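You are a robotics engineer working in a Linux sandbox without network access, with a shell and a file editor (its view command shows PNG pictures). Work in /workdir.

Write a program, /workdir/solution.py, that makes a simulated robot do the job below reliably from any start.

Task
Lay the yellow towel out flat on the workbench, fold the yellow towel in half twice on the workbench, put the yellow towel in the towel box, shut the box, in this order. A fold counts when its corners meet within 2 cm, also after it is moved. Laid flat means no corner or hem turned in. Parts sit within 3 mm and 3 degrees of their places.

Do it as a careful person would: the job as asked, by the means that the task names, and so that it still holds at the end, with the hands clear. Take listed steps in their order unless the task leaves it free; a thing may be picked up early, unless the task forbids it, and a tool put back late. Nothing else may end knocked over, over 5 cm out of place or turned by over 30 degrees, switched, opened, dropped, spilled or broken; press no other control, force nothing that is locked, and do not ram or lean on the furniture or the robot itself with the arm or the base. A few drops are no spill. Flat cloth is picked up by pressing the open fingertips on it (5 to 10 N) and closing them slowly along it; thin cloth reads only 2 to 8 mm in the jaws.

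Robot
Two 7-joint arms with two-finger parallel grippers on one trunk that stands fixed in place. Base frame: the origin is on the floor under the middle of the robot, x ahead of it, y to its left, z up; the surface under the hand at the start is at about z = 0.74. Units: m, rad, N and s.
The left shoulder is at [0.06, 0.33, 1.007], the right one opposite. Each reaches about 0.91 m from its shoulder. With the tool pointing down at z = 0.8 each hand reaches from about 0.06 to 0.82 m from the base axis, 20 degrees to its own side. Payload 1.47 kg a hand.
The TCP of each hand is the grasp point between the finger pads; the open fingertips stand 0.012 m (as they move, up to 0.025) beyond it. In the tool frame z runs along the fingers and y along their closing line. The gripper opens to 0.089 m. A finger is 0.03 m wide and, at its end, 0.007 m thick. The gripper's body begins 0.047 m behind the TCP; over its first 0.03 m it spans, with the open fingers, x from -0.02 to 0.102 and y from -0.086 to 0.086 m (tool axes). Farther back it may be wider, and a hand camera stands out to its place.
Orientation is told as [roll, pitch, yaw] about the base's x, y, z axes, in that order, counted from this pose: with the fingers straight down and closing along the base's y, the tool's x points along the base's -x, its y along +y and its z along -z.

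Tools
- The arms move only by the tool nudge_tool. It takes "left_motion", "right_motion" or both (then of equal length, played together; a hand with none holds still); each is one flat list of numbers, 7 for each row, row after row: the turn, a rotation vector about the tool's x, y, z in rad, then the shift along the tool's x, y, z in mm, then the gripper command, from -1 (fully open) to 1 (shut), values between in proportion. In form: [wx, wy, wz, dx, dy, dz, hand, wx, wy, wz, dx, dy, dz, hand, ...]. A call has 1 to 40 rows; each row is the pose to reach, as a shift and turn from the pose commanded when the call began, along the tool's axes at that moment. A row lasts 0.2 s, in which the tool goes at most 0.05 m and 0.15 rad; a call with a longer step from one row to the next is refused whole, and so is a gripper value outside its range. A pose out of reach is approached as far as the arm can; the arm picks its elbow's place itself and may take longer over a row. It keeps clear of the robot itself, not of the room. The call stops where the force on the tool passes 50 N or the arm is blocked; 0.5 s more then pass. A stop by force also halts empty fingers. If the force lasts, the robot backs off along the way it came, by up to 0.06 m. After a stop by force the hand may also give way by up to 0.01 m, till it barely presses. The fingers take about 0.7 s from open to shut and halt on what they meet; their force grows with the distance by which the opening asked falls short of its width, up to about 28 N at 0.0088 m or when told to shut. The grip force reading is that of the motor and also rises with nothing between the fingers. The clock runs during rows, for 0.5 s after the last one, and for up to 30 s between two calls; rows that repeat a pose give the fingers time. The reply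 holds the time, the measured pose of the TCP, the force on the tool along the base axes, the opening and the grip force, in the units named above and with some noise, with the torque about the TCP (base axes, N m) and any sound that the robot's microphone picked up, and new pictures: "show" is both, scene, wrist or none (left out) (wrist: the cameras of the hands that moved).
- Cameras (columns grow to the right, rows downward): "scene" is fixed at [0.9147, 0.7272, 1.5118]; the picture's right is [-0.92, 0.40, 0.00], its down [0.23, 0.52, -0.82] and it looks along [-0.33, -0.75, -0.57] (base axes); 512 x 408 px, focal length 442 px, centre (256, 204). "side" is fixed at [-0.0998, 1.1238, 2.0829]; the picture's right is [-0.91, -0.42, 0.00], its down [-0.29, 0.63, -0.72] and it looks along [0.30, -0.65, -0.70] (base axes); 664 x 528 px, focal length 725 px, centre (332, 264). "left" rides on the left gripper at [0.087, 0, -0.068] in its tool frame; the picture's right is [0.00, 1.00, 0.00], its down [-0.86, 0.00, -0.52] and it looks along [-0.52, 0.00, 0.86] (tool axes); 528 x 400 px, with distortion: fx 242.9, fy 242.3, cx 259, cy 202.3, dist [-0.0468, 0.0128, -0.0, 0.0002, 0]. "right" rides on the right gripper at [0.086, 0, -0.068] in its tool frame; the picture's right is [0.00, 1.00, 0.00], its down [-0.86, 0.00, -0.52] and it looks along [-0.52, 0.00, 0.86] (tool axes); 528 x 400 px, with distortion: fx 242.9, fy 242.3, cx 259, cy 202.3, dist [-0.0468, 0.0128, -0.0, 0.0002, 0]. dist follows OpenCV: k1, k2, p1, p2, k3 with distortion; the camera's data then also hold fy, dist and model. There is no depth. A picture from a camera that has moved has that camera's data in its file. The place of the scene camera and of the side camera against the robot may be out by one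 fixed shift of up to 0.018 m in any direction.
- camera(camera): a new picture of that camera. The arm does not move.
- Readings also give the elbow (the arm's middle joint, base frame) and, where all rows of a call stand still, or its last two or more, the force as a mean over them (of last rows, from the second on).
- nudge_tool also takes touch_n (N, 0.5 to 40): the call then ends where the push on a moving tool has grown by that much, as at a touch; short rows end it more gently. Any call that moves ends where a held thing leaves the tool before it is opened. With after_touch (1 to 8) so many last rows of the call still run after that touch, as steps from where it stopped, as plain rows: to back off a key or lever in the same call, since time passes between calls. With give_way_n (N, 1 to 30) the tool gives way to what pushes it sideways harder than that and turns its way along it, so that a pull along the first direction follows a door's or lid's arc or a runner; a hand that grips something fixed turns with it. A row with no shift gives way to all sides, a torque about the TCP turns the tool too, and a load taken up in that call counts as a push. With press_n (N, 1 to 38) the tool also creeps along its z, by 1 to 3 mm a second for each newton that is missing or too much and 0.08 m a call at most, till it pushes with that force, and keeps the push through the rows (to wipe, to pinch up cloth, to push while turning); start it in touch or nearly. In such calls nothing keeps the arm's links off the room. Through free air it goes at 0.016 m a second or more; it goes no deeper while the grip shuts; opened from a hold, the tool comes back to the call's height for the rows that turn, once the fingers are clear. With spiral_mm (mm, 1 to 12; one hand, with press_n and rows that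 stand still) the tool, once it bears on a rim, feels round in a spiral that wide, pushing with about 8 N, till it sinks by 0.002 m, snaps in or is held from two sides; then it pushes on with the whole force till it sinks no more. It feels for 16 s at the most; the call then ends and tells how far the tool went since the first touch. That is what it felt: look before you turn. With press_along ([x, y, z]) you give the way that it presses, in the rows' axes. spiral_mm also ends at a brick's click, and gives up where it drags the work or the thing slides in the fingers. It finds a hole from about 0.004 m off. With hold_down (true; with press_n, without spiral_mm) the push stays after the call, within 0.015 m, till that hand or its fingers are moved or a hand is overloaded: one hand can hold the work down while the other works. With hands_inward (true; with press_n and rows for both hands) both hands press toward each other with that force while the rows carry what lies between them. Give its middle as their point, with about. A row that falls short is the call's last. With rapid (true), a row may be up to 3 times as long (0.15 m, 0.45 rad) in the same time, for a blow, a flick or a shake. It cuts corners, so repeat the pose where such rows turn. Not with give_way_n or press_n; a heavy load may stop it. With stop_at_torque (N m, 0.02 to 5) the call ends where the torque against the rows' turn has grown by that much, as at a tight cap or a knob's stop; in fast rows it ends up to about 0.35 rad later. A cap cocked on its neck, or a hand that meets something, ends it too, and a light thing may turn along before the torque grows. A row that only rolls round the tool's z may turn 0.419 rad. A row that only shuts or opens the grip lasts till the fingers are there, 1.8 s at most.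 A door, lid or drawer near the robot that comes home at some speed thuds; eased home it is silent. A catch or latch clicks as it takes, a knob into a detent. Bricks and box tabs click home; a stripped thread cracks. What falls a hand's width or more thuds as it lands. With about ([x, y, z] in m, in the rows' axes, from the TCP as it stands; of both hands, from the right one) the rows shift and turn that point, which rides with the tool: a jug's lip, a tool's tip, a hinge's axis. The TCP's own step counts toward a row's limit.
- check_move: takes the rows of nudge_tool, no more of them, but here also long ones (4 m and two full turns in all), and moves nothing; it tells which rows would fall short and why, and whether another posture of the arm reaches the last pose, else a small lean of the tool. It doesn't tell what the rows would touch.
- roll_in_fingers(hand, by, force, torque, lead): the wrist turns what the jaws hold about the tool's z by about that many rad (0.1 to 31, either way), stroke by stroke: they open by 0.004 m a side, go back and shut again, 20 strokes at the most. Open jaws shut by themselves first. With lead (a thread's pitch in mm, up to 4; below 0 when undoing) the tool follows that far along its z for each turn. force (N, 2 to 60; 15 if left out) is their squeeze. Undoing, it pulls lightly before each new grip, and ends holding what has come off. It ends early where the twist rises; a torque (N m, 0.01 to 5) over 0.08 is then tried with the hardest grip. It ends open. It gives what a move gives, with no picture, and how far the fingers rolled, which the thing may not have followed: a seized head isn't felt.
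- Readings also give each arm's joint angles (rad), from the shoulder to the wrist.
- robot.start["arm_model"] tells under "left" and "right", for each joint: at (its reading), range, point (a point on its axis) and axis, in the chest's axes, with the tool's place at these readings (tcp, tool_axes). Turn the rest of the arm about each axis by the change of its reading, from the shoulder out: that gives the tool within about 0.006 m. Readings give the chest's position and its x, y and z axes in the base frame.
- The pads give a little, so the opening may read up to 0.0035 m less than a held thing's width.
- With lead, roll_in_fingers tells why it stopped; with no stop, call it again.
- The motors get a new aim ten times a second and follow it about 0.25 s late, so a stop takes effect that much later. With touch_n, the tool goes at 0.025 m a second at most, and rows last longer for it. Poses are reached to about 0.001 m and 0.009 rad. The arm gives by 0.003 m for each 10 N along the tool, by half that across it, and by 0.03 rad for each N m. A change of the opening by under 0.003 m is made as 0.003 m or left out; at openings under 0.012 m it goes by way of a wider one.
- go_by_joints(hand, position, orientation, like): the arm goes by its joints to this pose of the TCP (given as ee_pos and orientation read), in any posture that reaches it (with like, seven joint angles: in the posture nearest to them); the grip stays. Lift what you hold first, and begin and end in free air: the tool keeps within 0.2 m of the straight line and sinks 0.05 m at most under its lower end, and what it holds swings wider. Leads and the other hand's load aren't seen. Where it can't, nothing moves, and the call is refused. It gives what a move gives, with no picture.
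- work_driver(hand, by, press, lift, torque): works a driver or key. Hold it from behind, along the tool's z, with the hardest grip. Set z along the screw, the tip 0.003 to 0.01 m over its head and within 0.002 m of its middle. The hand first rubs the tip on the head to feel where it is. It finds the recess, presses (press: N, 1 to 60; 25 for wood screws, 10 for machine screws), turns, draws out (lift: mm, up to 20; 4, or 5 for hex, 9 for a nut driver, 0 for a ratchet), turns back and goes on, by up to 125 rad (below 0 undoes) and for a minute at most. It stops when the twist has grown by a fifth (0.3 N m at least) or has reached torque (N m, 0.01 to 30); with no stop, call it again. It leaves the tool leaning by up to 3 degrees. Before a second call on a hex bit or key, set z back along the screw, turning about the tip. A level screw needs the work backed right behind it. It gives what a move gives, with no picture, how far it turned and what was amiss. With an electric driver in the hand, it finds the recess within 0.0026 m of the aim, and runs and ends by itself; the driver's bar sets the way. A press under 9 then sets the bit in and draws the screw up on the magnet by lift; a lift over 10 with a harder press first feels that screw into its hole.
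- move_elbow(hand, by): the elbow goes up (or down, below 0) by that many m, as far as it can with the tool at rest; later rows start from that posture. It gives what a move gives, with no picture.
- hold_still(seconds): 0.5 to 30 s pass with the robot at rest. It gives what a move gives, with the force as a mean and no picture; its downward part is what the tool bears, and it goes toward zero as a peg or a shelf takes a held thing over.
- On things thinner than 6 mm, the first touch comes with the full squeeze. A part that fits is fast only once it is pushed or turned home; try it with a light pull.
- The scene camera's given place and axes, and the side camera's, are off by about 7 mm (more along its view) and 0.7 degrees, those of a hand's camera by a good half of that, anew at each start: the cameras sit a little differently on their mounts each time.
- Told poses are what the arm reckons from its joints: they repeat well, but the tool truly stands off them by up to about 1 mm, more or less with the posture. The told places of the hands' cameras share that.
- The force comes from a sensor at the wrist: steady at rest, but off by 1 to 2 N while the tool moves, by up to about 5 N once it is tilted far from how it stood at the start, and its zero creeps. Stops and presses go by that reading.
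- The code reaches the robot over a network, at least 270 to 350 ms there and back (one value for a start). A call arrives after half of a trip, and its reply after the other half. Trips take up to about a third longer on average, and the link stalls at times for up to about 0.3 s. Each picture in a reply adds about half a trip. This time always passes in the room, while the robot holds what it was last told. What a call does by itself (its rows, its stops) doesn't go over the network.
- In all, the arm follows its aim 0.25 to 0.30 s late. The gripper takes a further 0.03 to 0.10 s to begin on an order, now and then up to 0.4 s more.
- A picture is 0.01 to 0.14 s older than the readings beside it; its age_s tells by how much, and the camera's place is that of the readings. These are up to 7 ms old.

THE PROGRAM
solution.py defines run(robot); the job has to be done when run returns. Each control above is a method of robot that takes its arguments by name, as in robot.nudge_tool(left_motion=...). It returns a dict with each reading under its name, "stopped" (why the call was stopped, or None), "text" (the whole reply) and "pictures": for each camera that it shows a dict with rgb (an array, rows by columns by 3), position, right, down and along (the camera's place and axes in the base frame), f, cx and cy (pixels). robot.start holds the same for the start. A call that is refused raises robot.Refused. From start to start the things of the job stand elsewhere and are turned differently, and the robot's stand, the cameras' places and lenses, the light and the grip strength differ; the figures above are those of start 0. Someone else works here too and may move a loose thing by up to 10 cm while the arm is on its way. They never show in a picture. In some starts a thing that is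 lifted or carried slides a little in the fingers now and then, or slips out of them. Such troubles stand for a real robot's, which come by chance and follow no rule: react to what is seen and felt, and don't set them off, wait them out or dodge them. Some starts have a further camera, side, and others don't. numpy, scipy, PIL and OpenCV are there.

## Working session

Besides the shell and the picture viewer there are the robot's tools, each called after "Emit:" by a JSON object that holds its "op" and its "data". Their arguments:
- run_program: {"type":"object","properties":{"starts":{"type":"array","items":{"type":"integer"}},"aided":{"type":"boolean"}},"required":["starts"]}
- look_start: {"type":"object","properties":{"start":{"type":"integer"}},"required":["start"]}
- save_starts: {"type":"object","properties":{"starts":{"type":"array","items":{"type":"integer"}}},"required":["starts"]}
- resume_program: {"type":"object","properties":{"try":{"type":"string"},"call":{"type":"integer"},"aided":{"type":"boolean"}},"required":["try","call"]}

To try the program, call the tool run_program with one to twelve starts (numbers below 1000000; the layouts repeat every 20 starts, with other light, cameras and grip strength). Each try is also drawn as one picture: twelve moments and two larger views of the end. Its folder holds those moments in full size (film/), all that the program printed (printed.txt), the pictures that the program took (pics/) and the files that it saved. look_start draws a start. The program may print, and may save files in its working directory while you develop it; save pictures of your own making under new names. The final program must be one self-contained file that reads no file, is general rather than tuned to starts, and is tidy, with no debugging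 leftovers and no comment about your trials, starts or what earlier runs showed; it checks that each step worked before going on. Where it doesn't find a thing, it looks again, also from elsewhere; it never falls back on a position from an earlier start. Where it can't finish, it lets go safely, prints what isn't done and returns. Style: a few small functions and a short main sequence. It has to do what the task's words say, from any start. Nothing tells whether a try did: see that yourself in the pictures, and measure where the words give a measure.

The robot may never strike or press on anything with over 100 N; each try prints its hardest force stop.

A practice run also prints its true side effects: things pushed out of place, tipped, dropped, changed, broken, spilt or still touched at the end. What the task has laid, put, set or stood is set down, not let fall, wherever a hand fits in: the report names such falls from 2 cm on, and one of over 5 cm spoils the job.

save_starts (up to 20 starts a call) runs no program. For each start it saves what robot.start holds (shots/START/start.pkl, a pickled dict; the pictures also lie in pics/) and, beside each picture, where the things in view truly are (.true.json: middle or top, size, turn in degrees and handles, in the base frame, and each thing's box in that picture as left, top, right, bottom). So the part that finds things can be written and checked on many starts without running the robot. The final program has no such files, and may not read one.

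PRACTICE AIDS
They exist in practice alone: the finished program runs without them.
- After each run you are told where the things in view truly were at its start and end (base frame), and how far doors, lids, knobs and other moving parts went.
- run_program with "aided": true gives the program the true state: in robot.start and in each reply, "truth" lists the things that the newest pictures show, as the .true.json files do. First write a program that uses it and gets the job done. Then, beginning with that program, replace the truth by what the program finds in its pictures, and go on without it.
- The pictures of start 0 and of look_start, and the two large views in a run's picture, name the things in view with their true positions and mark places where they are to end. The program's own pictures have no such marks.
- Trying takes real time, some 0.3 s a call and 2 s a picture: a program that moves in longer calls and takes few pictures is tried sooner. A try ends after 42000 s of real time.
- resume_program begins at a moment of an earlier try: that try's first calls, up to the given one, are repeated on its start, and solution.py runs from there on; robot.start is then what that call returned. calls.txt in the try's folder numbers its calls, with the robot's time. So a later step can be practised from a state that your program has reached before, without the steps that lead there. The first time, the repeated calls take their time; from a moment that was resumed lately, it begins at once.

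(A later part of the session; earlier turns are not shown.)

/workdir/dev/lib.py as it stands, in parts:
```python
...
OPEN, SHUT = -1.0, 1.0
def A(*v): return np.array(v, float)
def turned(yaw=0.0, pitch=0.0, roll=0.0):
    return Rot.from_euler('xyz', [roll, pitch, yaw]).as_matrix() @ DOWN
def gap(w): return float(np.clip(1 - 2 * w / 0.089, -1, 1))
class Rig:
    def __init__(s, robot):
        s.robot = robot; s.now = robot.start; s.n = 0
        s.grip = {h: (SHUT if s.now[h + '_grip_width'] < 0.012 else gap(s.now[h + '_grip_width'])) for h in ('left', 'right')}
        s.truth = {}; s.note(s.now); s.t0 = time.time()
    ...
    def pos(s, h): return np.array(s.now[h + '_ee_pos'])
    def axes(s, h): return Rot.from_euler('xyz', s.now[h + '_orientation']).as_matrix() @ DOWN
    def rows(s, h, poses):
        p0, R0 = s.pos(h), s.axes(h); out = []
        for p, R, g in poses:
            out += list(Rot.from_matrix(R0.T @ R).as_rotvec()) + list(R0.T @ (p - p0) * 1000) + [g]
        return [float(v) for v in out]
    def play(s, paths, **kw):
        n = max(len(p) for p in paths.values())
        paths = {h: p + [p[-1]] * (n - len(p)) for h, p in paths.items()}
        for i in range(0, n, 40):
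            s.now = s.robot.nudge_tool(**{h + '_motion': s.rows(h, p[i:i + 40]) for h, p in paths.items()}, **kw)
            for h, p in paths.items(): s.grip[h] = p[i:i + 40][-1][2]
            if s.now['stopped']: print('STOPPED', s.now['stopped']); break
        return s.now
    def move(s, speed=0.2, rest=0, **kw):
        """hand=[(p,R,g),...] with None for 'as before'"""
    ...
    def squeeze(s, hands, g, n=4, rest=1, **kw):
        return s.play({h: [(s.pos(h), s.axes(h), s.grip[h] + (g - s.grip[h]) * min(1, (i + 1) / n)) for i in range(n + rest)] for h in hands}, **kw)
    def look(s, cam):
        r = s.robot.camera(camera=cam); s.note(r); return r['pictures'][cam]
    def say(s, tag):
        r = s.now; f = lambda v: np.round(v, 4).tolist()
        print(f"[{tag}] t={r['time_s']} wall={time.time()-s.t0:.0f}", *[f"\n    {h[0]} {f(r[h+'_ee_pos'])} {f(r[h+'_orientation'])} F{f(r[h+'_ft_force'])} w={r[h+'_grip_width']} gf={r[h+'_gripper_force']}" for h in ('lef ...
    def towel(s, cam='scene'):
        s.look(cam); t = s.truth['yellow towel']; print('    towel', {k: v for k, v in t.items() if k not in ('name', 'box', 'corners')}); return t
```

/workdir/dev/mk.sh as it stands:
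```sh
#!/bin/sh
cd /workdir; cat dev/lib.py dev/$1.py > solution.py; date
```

View /workdir/runs/002_start9/film.png

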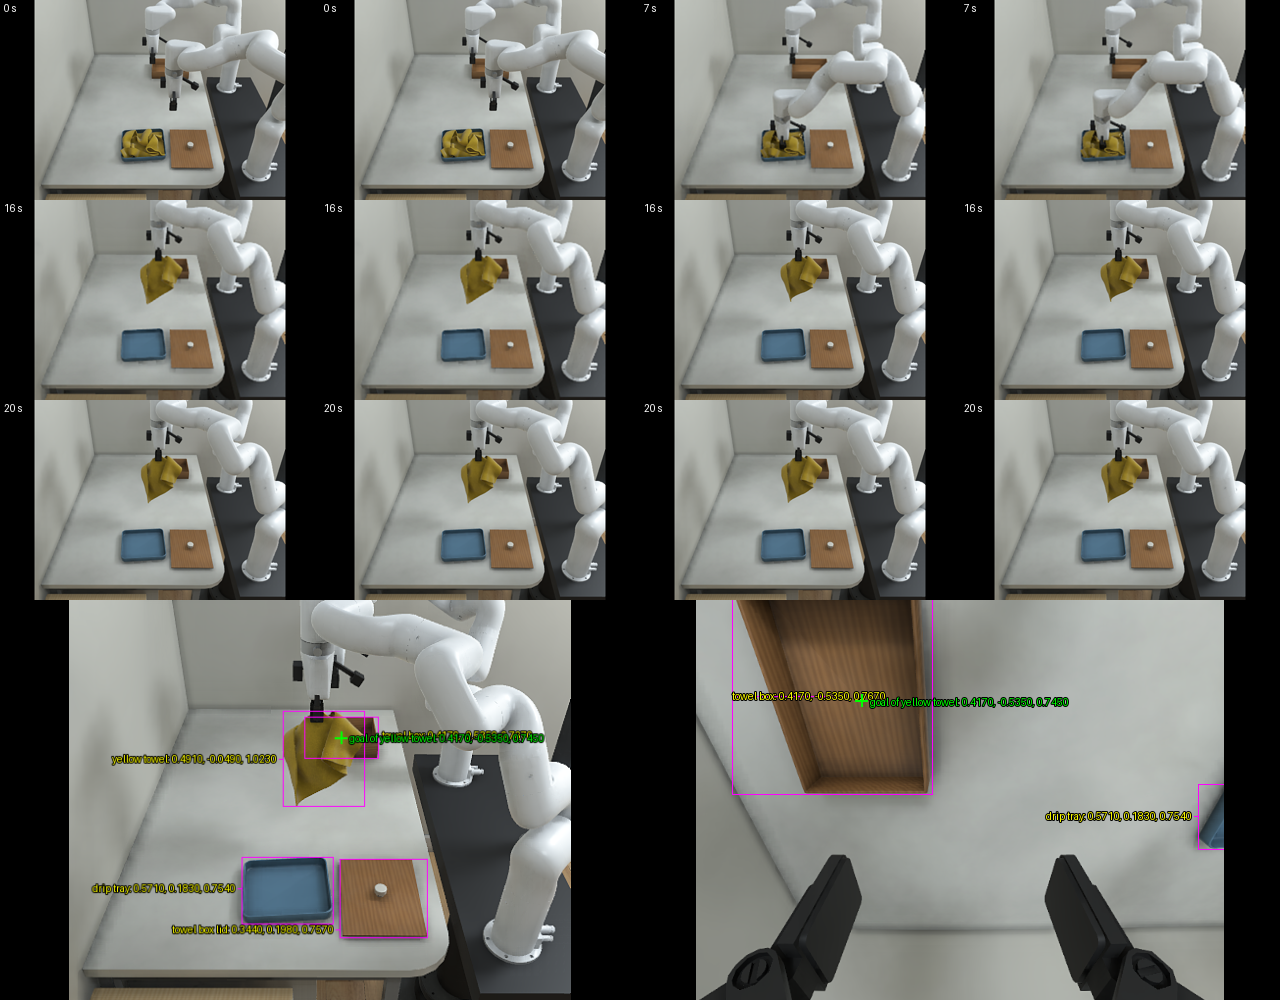

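```bash
cd /workdir; cat > dev/mont.py <<'E'
#!/usr/bin/env python3
"""mont.py out cols width file..."""
import sys,cv2,numpy as np,os
out,cols,w=sys.argv[1],int(sys.argv[2]),int(sys.argv[3]); ims=[]
for f in sys.argv[4:]:
    im=cv2.imread(f); h=int(w*0.78); s=min(w/im.shape[1],h/im.shape[0])
    im=cv2.resize(im,None,fx=s,fy=s,interpolation=cv2.INTER_AREA if s<1 else cv2.INTER_CUBIC)
    c=np.zeros((h,w,3),np.uint8); c[:min(h,im.shape[0]),:min(w,im.shape[1])]=im[:h,:w]
    cv2.putText(c,os.path.basename(f)[:-4],(3,14),0,0.5,(0,0,255),1); ims.append(c)
while len(ims)%cols: ims.append(ims[0]*0)
cv2.imwrite(out,np.vstack([np.hstack(ims[i:i+cols]) for i in range(0,len(ims),cols)]))
E
chmod +x dev/mont.py; cd runs/002_start9/pics; ../../../dev/mont.py /workdir/v/m.png 3 528 002_left.png 004_left.png 008_left.png 012_left.png 013_side.png 015_scene.png
```

```text
(no output)
```

View /workdir/v/m.png

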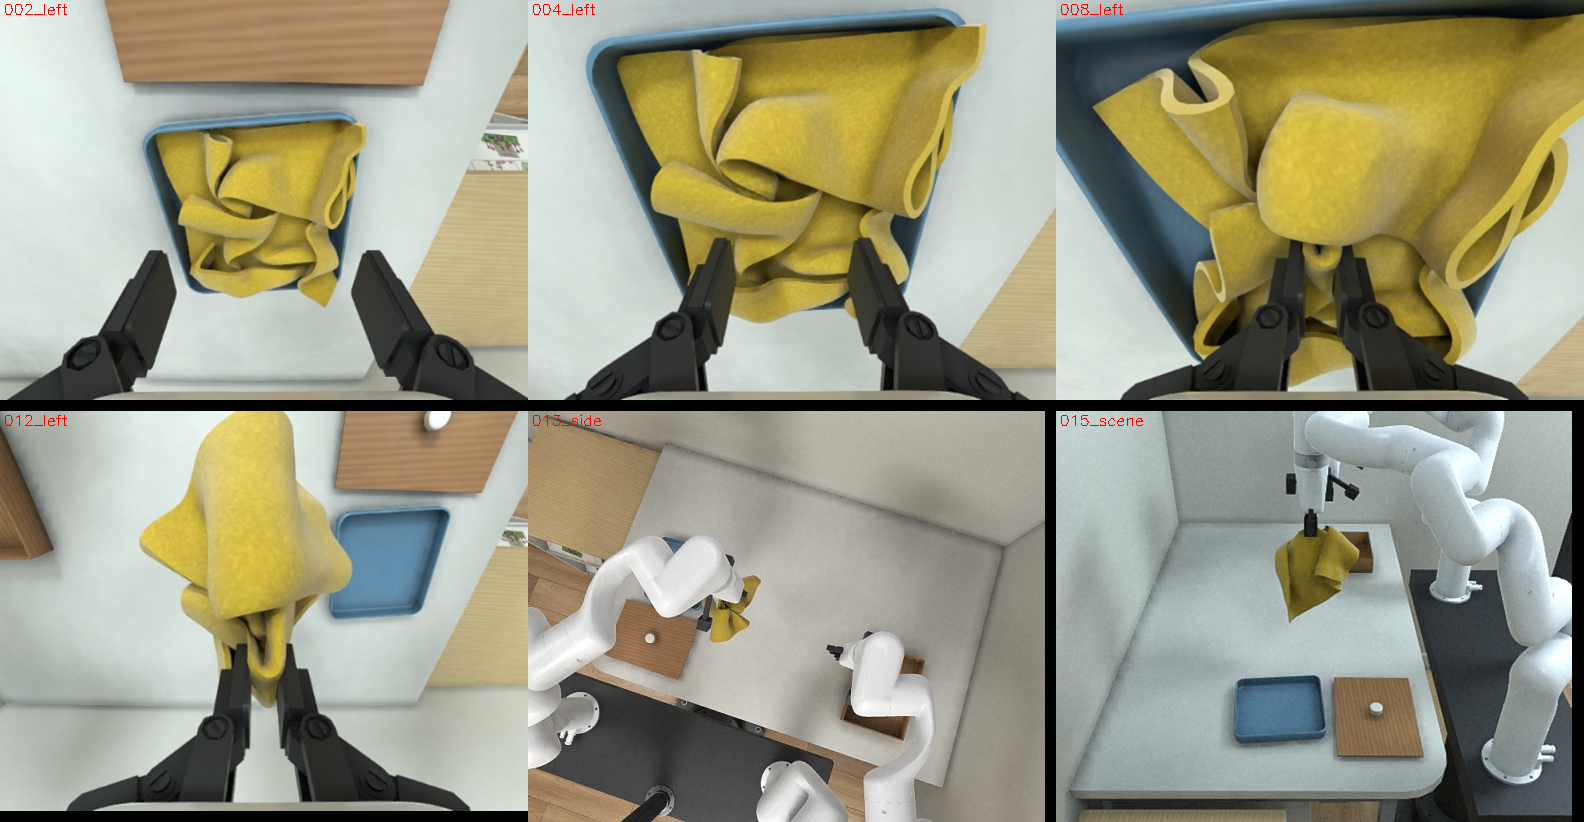

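```bash
cd /workdir; cat >> dev/lib.py <<'E'
TABLE = 0.74
def tip(w): return 0.012 + 0.055 * (np.sqrt(1 - ((w / 2 - 0.009) / 0.055) ** 2) - 0.764)
def yaw_for(v):
    """yaw whose closing line (tool y) lies along v, within +-90 deg"""
    a = np.arctan2(v[1], v[0]) - np.pi / 2
    return (a + np.pi / 2) % np.pi - np.pi / 2
def pinch(g, spots, w=0.05, force=7, h=0.02):
    g.move(speed=0.24, **{k: [(A(*p[:2], TABLE + tip(w) + h + 0.04), R, gap(w)), (A(*p[:2], TABLE + tip(w) + h),)] for k, (p, R) in spots.items()})
    for k in spots: g.look(k)
    for k, (p, R) in spots.items():
        g.move(**{k: [(A(*p[:2], TABLE + tip(w) - 0.006),)]}, touch_n=4, speed=0.025)
    g.say('touch')
    g.squeeze(list(spots), SHUT, n=8, rest=2, press_n=force); g.say('pinched')
    for k in spots: g.look(k)
E
cat > dev/e2.py <<'E'
def run(robot):
    g = Rig(robot)
    g.move(left=[(A(0.6, -0.12, 1.02),), (A(0.58, -0.12, 0.95),), (A(0.38, -0.12, 0.79),)], speed=0.22)
    g.squeeze(['left'], gap(0.07), n=1, rest=0)
    g.move(left=[(A(0.36, -0.12, 0.9), None, OPEN), (A(0.45, -0.1, 1.08), turned(pitch=0.3))], speed=0.24); g.say('laid')
    t = g.towel('left'); g.look('scene')
    C = np.array(t['own_corners']); m = np.array(t['centre'])
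    k = np.argmax(C[:, 0]); u = (m - C[k])[:2]; u /= np.linalg.norm(u)
    g.move(left=[(A(0.42, 0.15, 1.05), turned())], right=[(A(C[k, 0], C[k, 1]-0.05, 0.95), turned(yaw_for(u)))], speed=0.24)
    pinch(g, {'right': (C[k, :2] + 0.015 * u, turned(yaw_for(u)))})
    p = g.pos('right')
    g.move(right=[(A(p[0], p[1], 0.85),), (A(0.6, -0.2, 1.22),)], speed=0.24); g.say('up')
    g.towel(); g.look('right'); g.look('side')
    g.move(right=[(A(0.7, -0.2, 1.15),), (A(0.32, -0.25, 0.79),)], speed=0.24); g.say('down')
    g.move(left=[(A(0.48, -0.05, 1.08), turned(pitch=0.2, roll=-0.3))], speed=0.24)
    g.towel('left'); g.look('scene'); g.look('right')
E
dev/mk.sh e2
```

```text
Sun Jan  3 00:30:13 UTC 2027
```

Emit:
{"op": "resume_program", "data": {"try": "002_start9", "call": 8, "aided": true}}

```text
start 9: the program ran to its end; ended at 47 s after 20 calls; force stops 0; side effects: none; picture: runs/003_start9/film.png
truly, at the start (base frame, m): yellow towel middle [0.571, 0.186, 0.762], its own corners [[0.602, 0.134, 0.76], [0.67, 0.261, 0.796], [0.468, 0.267, 0.776], [0.481, 0.088, 0.747]], 33% lying open; workbench top [0.597, -0.195, 0.74], turned -90.0 degrees; towel box top [0.417, -0.535, 0.745], turned -90.0 degrees; towel box lid middle [0.344, 0.198, 0.757], turned 0.0 degrees; drip tray middle [0.571, 0.183, 0.754], turned -86.0 degrees; towel box middle [0.417, -0.535, 0.767], turned -90.0 degrees
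truly, at the end (base frame, m): yellow towel middle [0.498, -0.062, 0.757], its own corners [[0.515, -0.125, 0.748], [0.536, 0.067, 0.743], [0.395, 0.03, 0.743], [0.44, -0.096, 0.743]], 37% lying open; workbench top [0.597, -0.195, 0.74], turned -90.0 degrees; towel box top [0.417, -0.535, 0.745], turned -90.0 degrees; towel box lid middle [0.344, 0.198, 0.757], turned 0.0 degrees; drip tray middle [0.569, 0.168, 0.754], turned -85.0 degrees
[laid] t=22.4 wall=15 
    l [0.449, -0.1006, 1.0806] [-0.007, 0.3, -0.003] F[0.4, -0.4, 0.5] w=0.0888 gf=0.0 
    r [0.45, -0.4, 1.05] [0.0, -0.002, -0.002] F[0.0, 0.0, 0.1] w=0.0888 gf=0.1
    towel {'centre': [0.498, -0.062, 0.757], 'top_z': 0.803, 'own_corners': [[0.515, -0.125, 0.748], [0.536, 0.074, 0.743], [0.395, 0.03, 0.743], [0.44, -0.096, 0.743]], 'lies_open': 0.37}
STOPPED stopped in row 3 (right hand): the force on the tool changed by as much as was asked; the commanded pose now lies on the row's line, as far along as the tool got
[touch] t=30.9 wall=29 
    l [0.4209, 0.1493, 1.0512] [0.004, 0.007, -0.002] F[0.0, -0.2, 0.2] w=0.0888 gf=0.0 
    r [0.5335, 0.0646, 0.7885] [0.028, -0.009, -0.271] F[-1.0, -1.0, 2.3] w=0.0504 gf=0.0
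[pinched] t=35.3 wall=41 
    l [0.4208, 0.1493, 1.0512] [0.004, 0.007, -0.002] F[0.1, -0.1, 0.3] w=0.0888 gf=0.0 
    r [0.5359, 0.0642, 0.7923] [0.026, -0.007, -0.272] F[-0.4, -1.0, 7.0] w=0.0 gf=19.0
STOPPED stopped in row 2 (right hand): the held thing left the tool; the commanded pose is now the measured one
[up] t=37.2 wall=46 
    l [0.421, 0.1494, 1.0512] [0.004, 0.007, -0.002] F[-0.1, -0.1, 0.3] w=0.0888 gf=0.0 
    r [0.5338, 0.0641, 0.817] [0.021, -0.005, -0.272] F[-0.3, 0.0, 0.2] w=0.0 gf=11.4
    towel {'centre': [0.498, -0.062, 0.757], 'top_z': 0.803, 'own_corners': [[0.515, -0.125, 0.748], [0.536, 0.067, 0.743], [0.395, 0.03, 0.743], [0.44, -0.096, 0.743]], 'lies_open': 0.37}
[down] t=42.4 wall=54 
    l [0.421, 0.1494, 1.0511] [0.004, 0.007, -0.002] F[-0.1, -0.1, 0.2] w=0.0888 gf=0.0 
    r [0.6715, -0.1555, 1.0942] [0.021, -0.005, -0.274] F[0.3, -0.1, 0.0] w=0.0 gf=11.1
    towel {'centre': [0.498, -0.062, 0.757], 'top_z': 0.803, 'own_corners': [[0.515, -0.125, 0.748], [0.536, 0.067, 0.743], [0.395, 0.03, 0.743], [0.44, -0.096, 0.743]], 'lies_open': 0.37}
```

```bash
cd /workdir; cat runs/003_start9/calls.txt; cd runs/003_start9/pics; ls *.png; ../../../dev/mont.py /workdir/v/m.png 3 528 $(ls *.png | grep -v '^000' | tail -9)
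```

```text
1 1.7 s nudge_tool
2 2.0 s camera
3 3.8 s nudge_tool
4 4.1 s camera
5 7.4 s nudge_tool
6 11.1 s nudge_tool
7 11.4 s camera
8 15.6 s nudge_tool
9 17.3 s nudge_tool
10 18.7 s nudge_tool
11 22.4 s nudge_tool
12 22.7 s camera
13 23.2 s camera
14 26.9 s nudge_tool
15 29.1 s nudge_tool
16 29.4 s camera
17 30.9 s nudge_tool
18 35.3 s nudge_tool
19 35.6 s camera
20 37.2 s nudge_tool
21 37.5 s camera
22 38.0 s camera
23 38.5 s camera
24 42.4 s nudge_tool
25 45.0 s nudge_tool
26 45.3 s camera
27 45.8 s camera
28 46.2 s camera
016_left.png
017_scene.png
021_right.png
025_right.png
027_scene.png
028_right.png
029_side.png
033_left.png
034_scene.png
035_right.png
```

View /workdir/v/m.png

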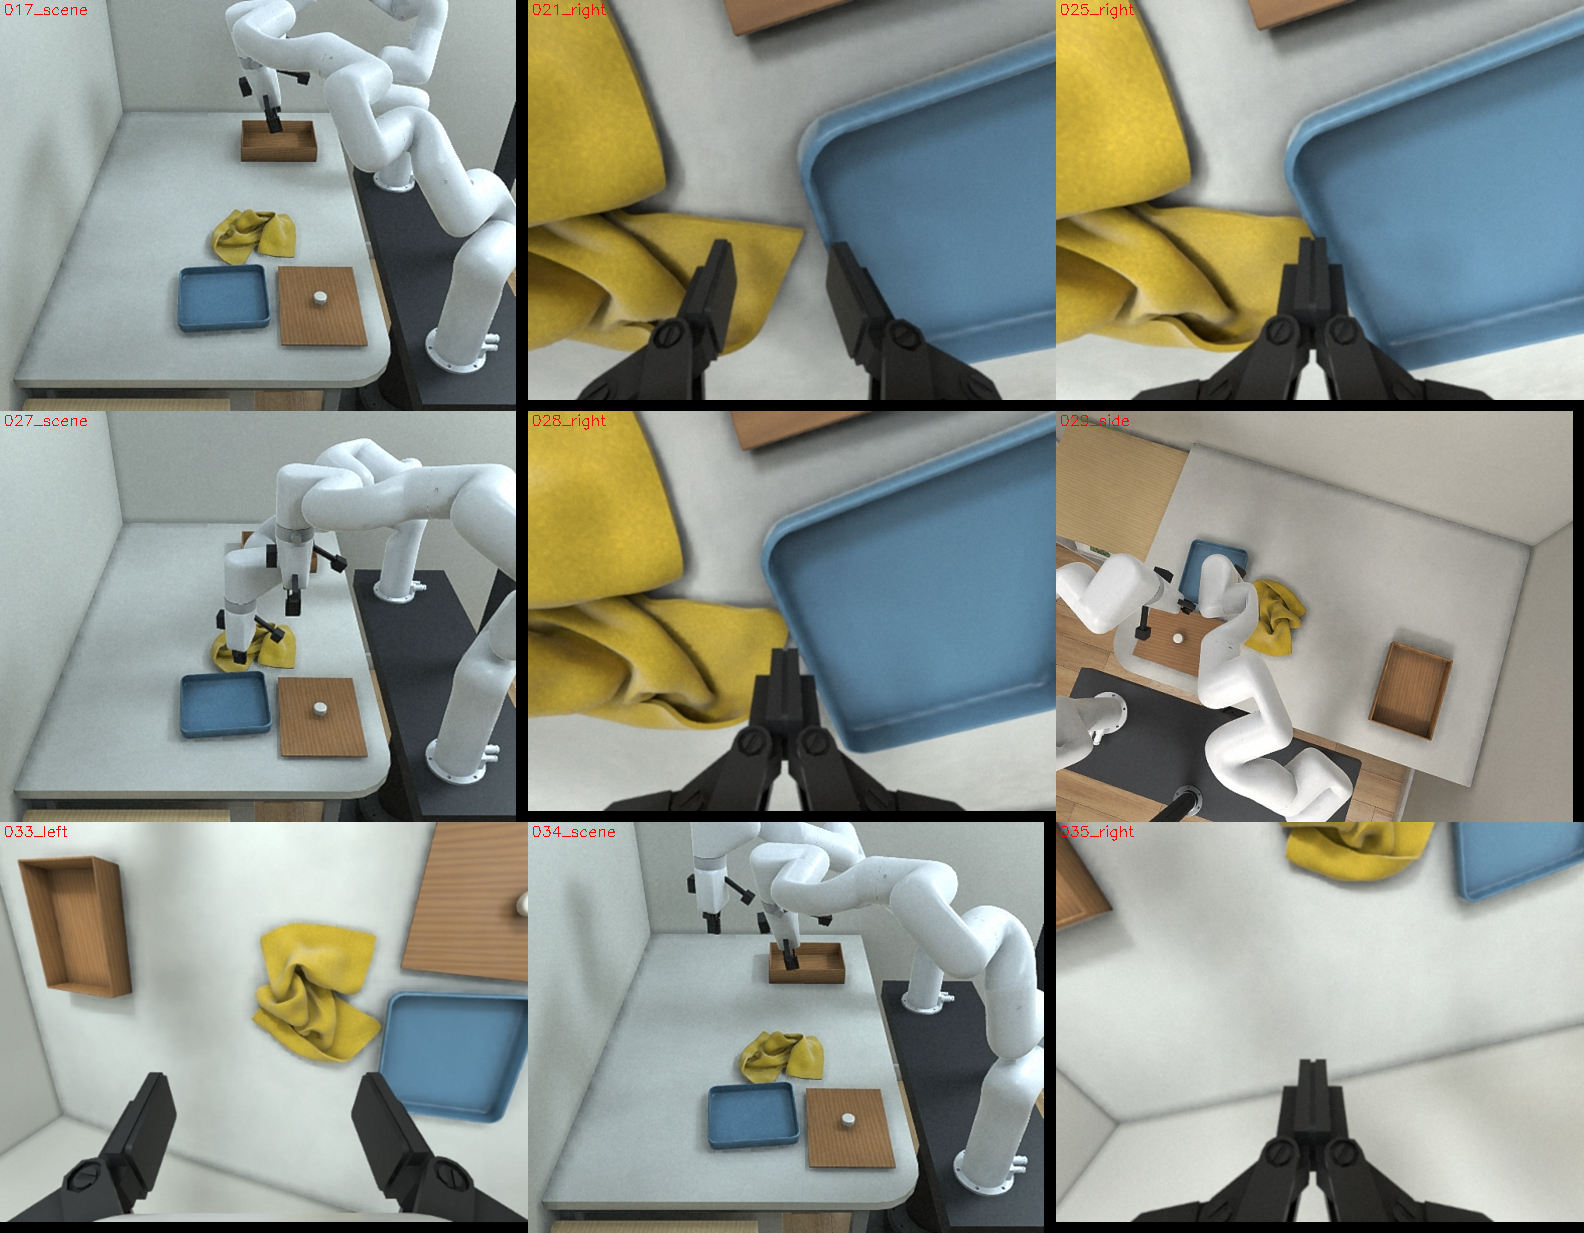

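```bash
cd /workdir; head -3 runs/003_start9/printed.txt; ls runs/003_start9/film
```

```text
[laid] t=22.4 wall=15 
    l [0.449, -0.1006, 1.0806] [-0.007, 0.3, -0.003] F[0.4, -0.4, 0.5] w=0.0888 gf=0.0 
    r [0.45, -0.4, 1.05] [0.0, -0.002, -0.002] F[0.0, 0.0, 0.1] w=0.0888 gf=0.1
00_0s.png
01_7s.png
02_16s.png
03_22s.png
04_23s.png
05_29s.png
06_29s.png
07_35s.png
08_38s.png
09_45s.png
10_46s.png
11_47s.png
```

```bash
cd /workdir; python3 - <<'E'
s=open('dev/lib.py').read()
s=s.replace("(SHUT if s.now[h + '_grip_width'] < 0.012 else","(SHUT if s.now[h + '_gripper_force'] > 4 else")
s=s.replace("""            if s.now['stopped']: print('STOPPED', s.now['stopped']); break
""","""            extra = [l for l in s.now['text'].split('\\n') if not l.startswith(('time_s', 'left_', 'right_', 'chest')) and 'joints allow' not in l and 'as much as was asked' not in l]
            if extra: print('   !!', s.now['time_s'], ' | '.join(extra))
            if s.now['stopped']: break
""")
open('dev/lib.py','w').write(s)
E
cat > dev/e2.py <<'E'
def run(robot):
    g = Rig(robot)
    for p in [(0.55,-0.12,1.02),(0.6,-0.12,1.02),(0.6,-0.12,0.77),(0.55,-0.2,0.77),(0.45,-0.26,0.77),(0.4,-0.3,0.77),(0.5,-0.12,1.25),(0.75,0.2,0.78),(0.8,0.2,0.78)]:
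        r = robot.check_move(left_motion=g.rows('left', [(A(*p), turned(), SHUT)]))
        print(p, [l for l in r['text'].split('\n') if not l.startswith(('time_s', 'left_', 'right_', 'chest'))], [k for k in r if not k.startswith(('left_','right_'))] if p[2]==1.02 else '')
    g.move(left=[(A(0.56, -0.12, 1.02),), (A(0.55, -0.12, 0.95),), (A(0.36, -0.2, 0.79),)], speed=0.22); g.say('low')
    g.squeeze(['left'], gap(0.07), n=1, rest=0)
    g.move(left=[(A(0.36, -0.2, 0.9), None, OPEN), (A(0.45, -0.1, 1.08), turned(pitch=0.3))], speed=0.24); g.say('laid')
    t = g.towel('left'); g.look('scene')
    C = np.array(t['own_corners']); m = np.array(t['centre'])
    k = np.argmax(C[:, 0]); u = (m - C[k])[:2]; u /= np.linalg.norm(u)
    g.move(left=[(A(0.42, 0.15, 1.05), turned())], right=[(A(C[k, 0], C[k, 1]-0.05, 0.95), turned(yaw_for(u)))], speed=0.24)
    pinch(g, {'right': (C[k, :2] + 0.02 * u, turned(yaw_for(u)))})
    p = g.pos('right')
    g.move(right=[(A(p[0], p[1], 0.85),), (A(0.6, -0.2, 1.22),)], speed=0.24); g.say('up')
    g.towel(); g.look('right'); g.look('side')
    g.move(right=[(A(0.7, -0.2, 1.15),), (A(0.32, -0.25, 0.79),)], speed=0.24); g.say('down')
    g.move(left=[(A(0.48, -0.05, 1.08), turned(pitch=0.2, roll=-0.3))], speed=0.24)
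    g.towel('left'); g.look('scene'); g.look('right')
E
dev/mk.sh e2
```

```text
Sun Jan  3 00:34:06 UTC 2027
```

Emit:
{"op": "resume_program", "data": {"try": "002_start9", "call": 8, "aided": true}}

```text
start 9: the program ran to its end; ended at 53 s after 29 calls; force stops 0; side effects: blot towel is still touched; picture: runs/004_start9/film.png
truly, at the start (base frame, m): yellow towel middle [0.571, 0.186, 0.762], its own corners [[0.602, 0.134, 0.76], [0.67, 0.261, 0.796], [0.468, 0.267, 0.776], [0.481, 0.088, 0.747]], 33% lying open; workbench top [0.597, -0.195, 0.74], turned -90.0 degrees; towel box top [0.417, -0.535, 0.745], turned -90.0 degrees; towel box lid middle [0.344, 0.198, 0.757], turned 0.0 degrees; drip tray middle [0.571, 0.183, 0.754], turned -86.0 degrees; towel box middle [0.417, -0.535, 0.767], turned -90.0 degrees
truly, at the end (base frame, m): yellow towel middle [0.596, -0.209, 0.945], its own corners [[0.644, -0.201, 0.957], [0.601, -0.195, 1.179], [0.565, -0.145, 0.814], [0.566, -0.235, 0.743]], 16% lying open; workbench top [0.597, -0.195, 0.74], turned -90.0 degrees; towel box top [0.417, -0.535, 0.745], turned -90.0 degrees; towel box lid middle [0.344, 0.198, 0.757], turned 0.0 degrees; drip tray middle [0.571, 0.183, 0.754], turned -86.0 degrees
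) ['left hand would fall short: row 1 (row 1: the arm is stretched; short by 0.11 m and 0.0 rad; no clear posture reaches the last pose from here)'] 
(0.75, 0.2, 0.78) ['every row is in reach'] 
(0.8, 0.2, 0.78) ['left hand would fall short: row 1 (row 1: the arm is stretched; short by 0.059 m and 0.0 rad; no clear posture reaches the last pose from here; it does with the tool turned by [0.0, -0.524, 0.0] rad about the base axes)'] 
[low] t=22.1 wall=35 
    l [0.3604, -0.1995, 0.792] [-0.002, -0.007, 0.004] F[0.0, 0.1, 2.5] w=0.0128 gf=19.3 
    r [0.4501, -0.3999, 1.0499] [0.0, -0.002, -0.002] F[0.2, -0.2, 0.1] w=0.0888 gf=0.1
[laid] t=26.4 wall=48 
    l [0.4519, -0.0996, 1.0797] [0.0, 0.298, -0.002] F[0.5, -0.5, 0.4] w=0.0888 gf=0.0 
    r [0.4501, -0.3998, 1.0498] [0.0, -0.002, -0.002] F[-0.3, -0.2, 0.5] w=0.0888 gf=0.0
    towel {'centre': [0.395, -0.176, 0.759], 'top_z': 0.793, 'own_corners': [[0.416, -0.214, 0.758], [0.55, -0.096, 0.758], [0.376, -0.142, 0.743], [0.429, -0.249, 0.743]], 'lies_open': 0.28}
[touch] t=33.9 wall=68 
    l [0.4204, 0.1492, 1.0499] [-0.002, 0.003, -0.002] F[-0.2, -0.1, 0.2] w=0.0888 gf=0.1 
    r [0.5325, -0.1046, 0.7706] [0.002, 0.0, -1.094] F[0.5, 0.2, 2.8] w=0.05 gf=0.4
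[pinched] t=42.9 wall=116 
    l [0.4204, 0.1492, 1.0499] [-0.002, 0.003, -0.002] F[-0.2, -0.2, 0.3] w=0.0888 gf=0.0 
    r [0.5327, -0.1055, 0.7711] [0.005, 0.002, -1.086] F[-0.5, -0.9, 7.1] w=0.0084 gf=10.2
   !! 46.7 right hand out of reach, approached as far as the arm can: row 11 (row 11: the arm is stretched; short by 0.019 m and 0.0 rad)
[up] t=46.7 wall=133 
    l [0.4206, 0.1491, 1.0498] [-0.002, 0.003, -0.004] F[-0.2, 0.0, 0.3] w=0.0888 gf=0.1 
    r [0.5959, -0.1937, 1.2001] [0.003, 0.0, -1.088] F[-0.3, -0.3, -0.4] w=0.008 gf=8.3
    towel {'centre': [0.592, -0.217, 0.949], 'top_z': 1.183, 'own_corners': [[0.634, -0.255, 0.974], [0.598, -0.195, 1.183], [0.554, -0.183, 0.813], [0.567, -0.233, 0.743]], 'lies_open': 0.13}
   !! 49.4 right hand out of reach, approached as far as the arm can: row 1 (row 1: the arm is stretched; short by 0.034 m and 0.0 rad)
[down] t=49.4 wall=144 
    l [0.4205, 0.1492, 1.0499] [-0.002, 0.003, -0.002] F[-0.3, -0.2, 0.3] w=0.0888 gf=0.1 
    r [0.5996, -0.1941, 1.1962] [0.003, 0.002, -1.088] F[0.1, -0.1, -0.2] w=0.008 gf=9.2
    towel {'centre': [0.597, -0.209, 0.945], 'top_z': 1.18, 'own_corners': [[0.645, -0.204, 0.958], [0.601, -0.195, 1.179], [0.564, -0.142, 0.815], [0.566, -0.235, 0.743]], 'lies_open': 0.15}
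```

```bash
cd /workdir; cat > dev/last.sh <<'E'
#!/bin/sh
# last.sh [n pics] [cols] [width] [run dir]
d=${4:-$(ls -d /workdir/runs/* | tail -1)}; cd $d/pics
/workdir/dev/mont.py /workdir/v/m.png ${2:-4} ${3:-440} $(ls *.png | grep -v '^000' | tail -${1:-12}); echo $d; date
E
chmod +x dev/last.sh; dev/last.sh; head -14 $(ls -d /workdir/runs/* | tail -1)/printed.txt
```

```text
/workdir/runs/004_start9
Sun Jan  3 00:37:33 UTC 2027
(0.55, -0.12, 1.02) ['every row is in reach'] ['stopped', 'text', 'every row is in reach', 'truth', 'pictures']
(0.6, -0.12, 1.02) ['left hand would fall short: row 1 (row 1: the arm is stretched; short by 0.064 m and 0.0 rad; no clear posture reaches the last pose from here; it does with the tool turned by [-0.524, 0.0, 0.0] rad about the base axes)'] ['stopped', 'text', 'left hand would fall short', 'truth', 'pictures']
(0.6, -0.12, 0.77) ['every row is in reach'] 
(0.55, -0.2, 0.77) ['every row is in reach'] 
(0.45, -0.26, 0.77) ['every row is in reach'] 
(0.4, -0.3, 0.77) ['every row is in reach'] 
(0.5, -0.12, 1.25) ['left hand would fall short: row 1 (row 1: the arm is stretched; short by 0.11 m and 0.0 rad; no clear posture reaches the last pose from here)'] 
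(0.75, 0.2, 0.78) ['every row is in reach'] 
(0.8, 0.2, 0.78) ['left hand would fall short: row 1 (row 1: the arm is stretched; short by 0.059 m and 0.0 rad; no clear posture reaches the last pose from here; it does with the tool turned by [0.0, -0.524, 0.0] rad about the base axes)'] 
[low] t=22.1 wall=35 
    l [0.3604, -0.1995, 0.792] [-0.002, -0.007, 0.004] F[0.0, 0.1, 2.5] w=0.0128 gf=19.3 
    r [0.4501, -0.3999, 1.0499] [0.0, -0.002, -0.002] F[0.2, -0.2, 0.1] w=0.0888 gf=0.1
[laid] t=26.4 wall=48 
    l [0.4519, -0.0996, 1.0797] [0.0, 0.298, -0.002] F[0.5, -0.5, 0.4] w=0.0888 gf=0.0 
```

View /workdir/v/m.png

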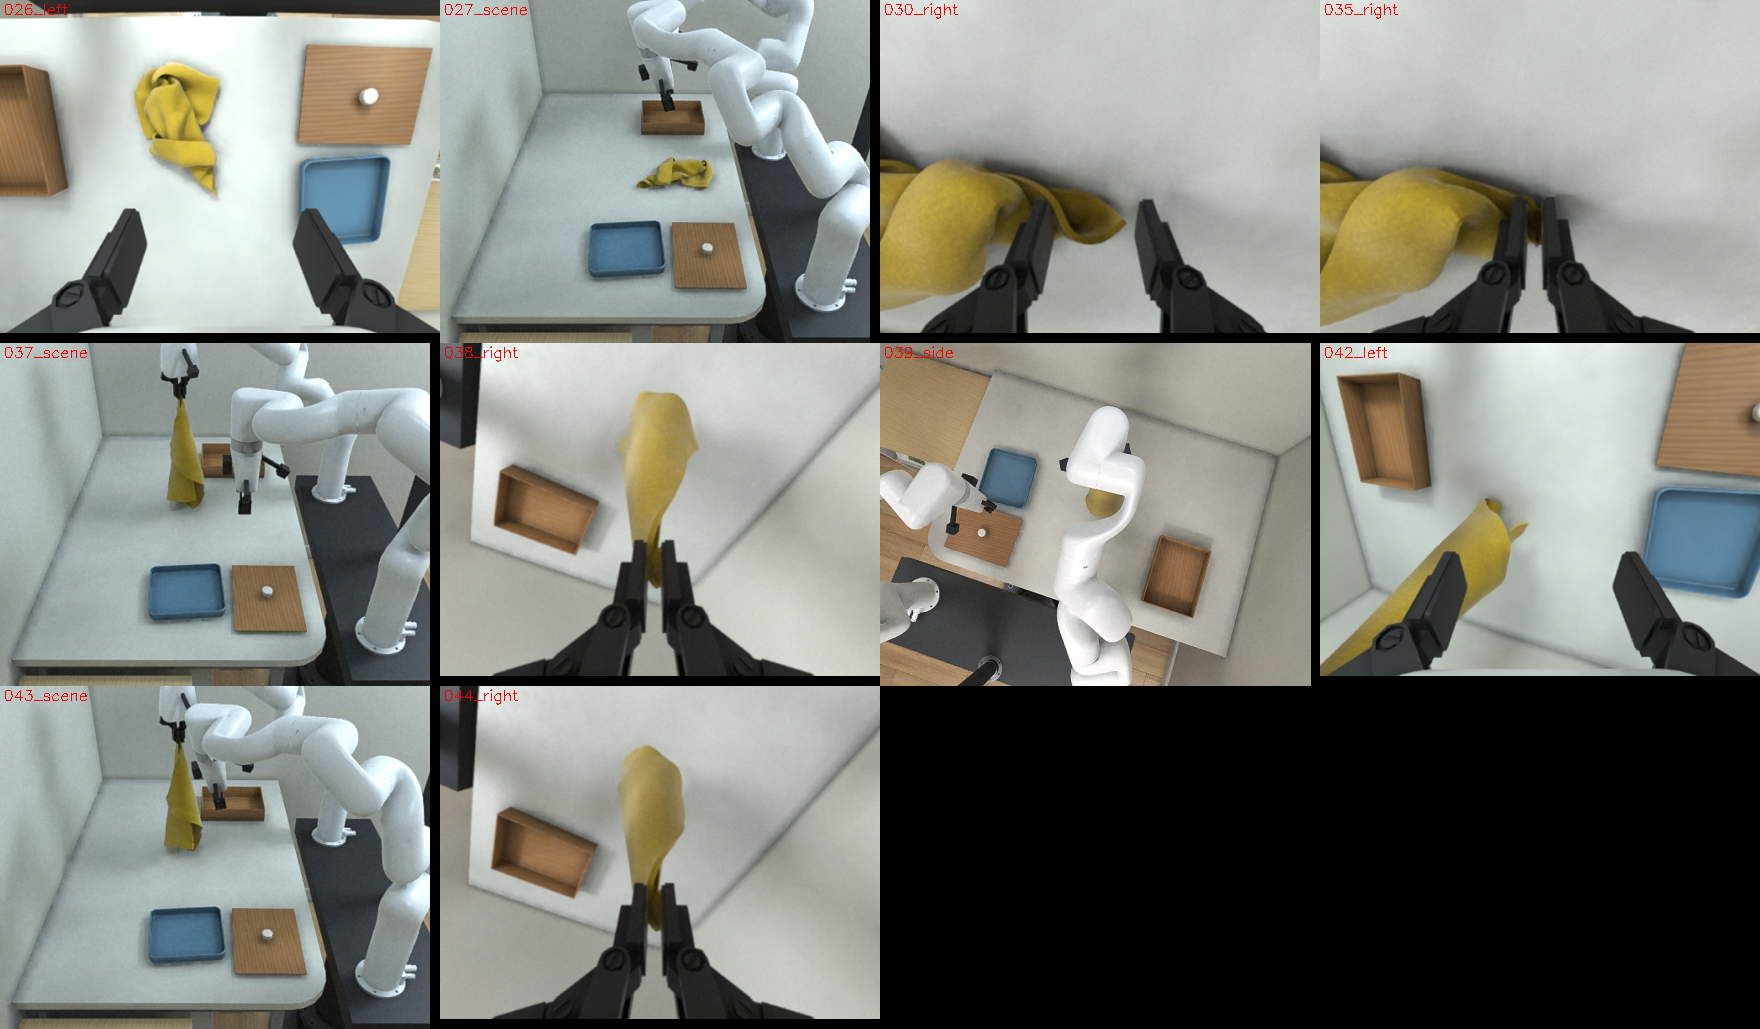

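```bash
cd /workdir; tail -15 runs/004_start9/calls.txt | tr '\n' ';'; python3 - <<'E'
s=open('dev/lib.py').read()
i=s.index('def pinch')
s=s[:i]+'''def pinch(g, spots, w=0.05, force=7, h=0.015, pics=True):
    g.move(speed=0.24, **{k: [(A(*p[:2], TABLE + tip(w) + h + 0.05), R, gap(w)), (A(*p[:2], TABLE + tip(w) + h),)] for k, (p, R) in spots.items()})
    for k, (p, R) in spots.items():
        g.move(**{k: [(A(*p[:2], TABLE + tip(w) - 0.006),)]}, touch_n=4, speed=0.025)
    g.say('touch')
    if pics:
        for k in spots: g.look(k)
    g.play({k: [(g.pos(k), g.axes(k), x) for x in (gap(w * 0.75), gap(w * 0.5), gap(0.016), SHUT)] for k in spots}, press_n=force); g.say('pinched')
    if pics:
        for k in spots: g.look(k)
'''
open('dev/lib.py','w').write(s)
E
cat > dev/e3.py <<'E'
def run(robot):
    g = Rig(robot)
    g.move(right=[(A(0.58, -0.08, 1.15),), (A(0.56, -0.10, 1.10),), (A(0.33, -0.38, 0.79), turned(-0.7))], speed=0.2); g.say('down')
    g.move(left=[(A(0.48, -0.05, 1.08), turned(pitch=0.35, roll=-0.3))], speed=0.24)
    t = g.towel('left'); g.look('scene')
    C = np.array(t['own_corners']); m = np.array(t['centre'])
    k = 3; u = (m - C[k])[:2]; u /= np.linalg.norm(u)
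    pinch(g, {'left': (C[k, :2] + 0.02 * u, turned(yaw_for(u)))})
    g.move(left=[(g.pos('left') + A(0, 0, 0.08),), (A(0.52, 0.02, 1.02), turned())], right=[(g.pos('right') + A(0, 0, 0.08),), (A(0.52, -0.36, 1.02), turned())], speed=0.2); g.say('up')
    g.towel()
    g.move(left=[(A(0.52, 0.1, 1.02),)], touch_n=2.5, speed=0.025); g.say('taut')
    g.towel(); g.look('side')
    l, r = g.pos('left') - A(0, 0.03, 0), g.pos('right') - A(0, 0.02, 0)
    g.move(left=[(l + A(0.03, 0, -0.05),), (l + A(-0.22, 0, -0.23),)], right=[(r + A(0.03, 0, -0.05),), (r + A(-0.22, 0, -0.23),)], speed=0.2); g.say('laid')
    g.towel()
    g.squeeze(['left'], gap(0.05), n=1, rest=0)
    g.move(left=[(g.pos('left') + A(0, 0, 0.08), None, OPEN), (A(0.45, -0.1, 1.08), turned(pitch=0.35, roll=-0.2))], speed=0.24)
    g.towel('left')
E
dev/mk.sh e3
```

```text
23 30.0 s nudge_tool;24 31.6 s nudge_tool;25 31.9 s camera;26 33.9 s nudge_tool;27 42.9 s nudge_tool;28 43.2 s camera;29 46.7 s nudge_tool;30 47.0 s camera;31 47.5 s camera;32 47.9 s camera;33 49.4 s nudge_tool;34 51.2 s nudge_tool;35 51.5 s camera;36 52.0 s camera;37 52.5 s camera;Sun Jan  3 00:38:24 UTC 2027
```

Emit:
{"op": "resume_program", "data": {"try": "004_start9", "call": 29, "aided": true}}

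```text
start 9: the program ran to its end; ended at 94 s after 20 calls; force stops 0; side effects: blot towel is still touched; picture: runs/005_start9/film.png
truly, at the start (base frame, m): yellow towel middle [0.571, 0.186, 0.762], its own corners [[0.602, 0.134, 0.76], [0.67, 0.261, 0.796], [0.468, 0.267, 0.776], [0.481, 0.088, 0.747]], 33% lying open; workbench top [0.597, -0.195, 0.74], turned -90.0 degrees; towel box top [0.417, -0.535, 0.745], turned -90.0 degrees; towel box lid middle [0.344, 0.198, 0.757], turned 0.0 degrees; drip tray middle [0.571, 0.183, 0.754], turned -86.0 degrees; towel box middle [0.417, -0.535, 0.767], turned -90.0 degrees
truly, at the end (base frame, m): yellow towel middle [0.436, -0.282, 0.751], its own corners [[0.431, -0.26, 0.755], [0.29, -0.402, 0.752], [0.529, -0.144, 0.743], [0.493, -0.296, 0.743]], 46% lying open; workbench top [0.597, -0.195, 0.74], turned -90.0 degrees; towel box top [0.417, -0.535, 0.745], turned -90.0 degrees; towel box lid middle [0.344, 0.198, 0.757], turned 0.0 degrees; towel box middle [0.417, -0.535, 0.767], turned -90.0 degrees
ntre': [0.468, -0.252, 0.752], 'top_z': 0.781, 'own_corners': [[0.464, -0.23, 0.755], [0.331, -0.379, 0.772], [0.555, -0.108, 0.743], [0.524, -0.265, 0.743]], 'lies_open': 0.45}
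   !! 58.2 left hand out of reach, approached as far as the arm can: row 11 (row 11: the arm is stretched; short by 0.024 m and 0.105 rad)
   !! 61.8 left hand out of reach, approached as far as the arm can: row 10 (row 10: the arm is stretched; short by 0.006 m and 0.0 rad)
[touch] t=61.8 wall=82 
    l [0.501, -0.252, 0.8024] [-0.005, 0.04, 1.248] F[-0.2, -0.3, -0.1] w=0.05 gf=0.0 
    r [0.3292, -0.3794, 0.7893] [0.0, 0.001, -0.703] F[0.1, 0.0, 0.2] w=0.0076 gf=8.0
[pinched] t=64.7 wall=99 
    l [0.5011, -0.2516, 0.7949] [-0.003, 0.039, 1.248] F[-0.4, -0.2, 0.4] w=0.0 gf=20.4 
    r [0.3292, -0.3794, 0.7893] [0.0, 0.001, -0.703] F[0.3, 0.1, 0.1] w=0.0076 gf=8.2
   !! 66.4 left hand out of reach, approached as far as the arm can: row 2 (row 2: the arm is stretched; short by 0.04 m and 0.0 rad)
[up] t=66.4 wall=110 
    l [0.4999, -0.2499, 0.8351] [-0.009, 0.042, 1.246] F[-0.3, -0.3, 0.7] w=0.0 gf=20.3 
    r [0.3295, -0.3795, 0.87] [0.002, -0.002, -0.702] F[0.1, 0.0, 0.3] w=0.0076 gf=7.7
    towel {'centre': [0.454, -0.268, 0.762], 'top_z': 0.853, 'own_corners': [[0.448, -0.248, 0.755], [0.332, -0.379, 0.852], [0.531, -0.122, 0.743], [0.511, -0.28, 0.743]], 'lies_open': 0.44}
[taut] t=84.6 wall=200 
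    l [0.5194, 0.0998, 1.0202] [-0.009, 0.042, 1.246] F[0.0, -0.2, 0.0] w=0.0 gf=21.0 
    r [0.3299, -0.3796, 0.8699] [0.0, 0.002, -0.703] F[0.4, 0.0, -0.1] w=0.0076 gf=8.6
    towel {'centre': [0.454, -0.268, 0.762], 'top_z': 0.853, 'own_corners': [[0.448, -0.248, 0.755], [0.332, -0.379, 0.852], [0.531, -0.122, 0.743], [0.511, -0.28, 0.743]], 'lies_open': 0.44}
   !! 88.3 right hand out of reach, approached as far as the arm can: row 5 (row 5: the arm would meet the robot's body; short by 0.018 m and 0.0 rad)
[laid] t=88.3 wall=220 
    l [0.4557, 0.0699, 0.9028] [-0.009, 0.042, 1.246] F[-0.3, 0.0, 0.2] w=0.0 gf=20.7 
    r [0.2883, -0.4016, 0.771] [0.017, -0.023, -0.705] F[4.8, 0.2, 20.6] w=0.0072 gf=22.8
    towel {'centre': [0.436, -0.282, 0.751], 'top_z': 0.785, 'own_corners': [[0.431, -0.26, 0.755], [0.29, -0.402, 0.752], [0.529, -0.144, 0.743], [0.493, -0.296, 0.743]], 'lies_open': 0.46}
    towel {'centre': [0.436, -0.282, 0.751], 'top_z': 0.785, 'own_corners': [[0.431, -0.26, 0.755], [0.29, -0.402, 0.752], [0.529, -0.144, 0.743], [0.493, -0.296, 0.743]], 'lies_open': 0.46}
```

```bash
cd /workdir; dev/last.sh 9 3 528
```

```text
/workdir/runs/005_start9
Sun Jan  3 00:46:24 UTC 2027
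```

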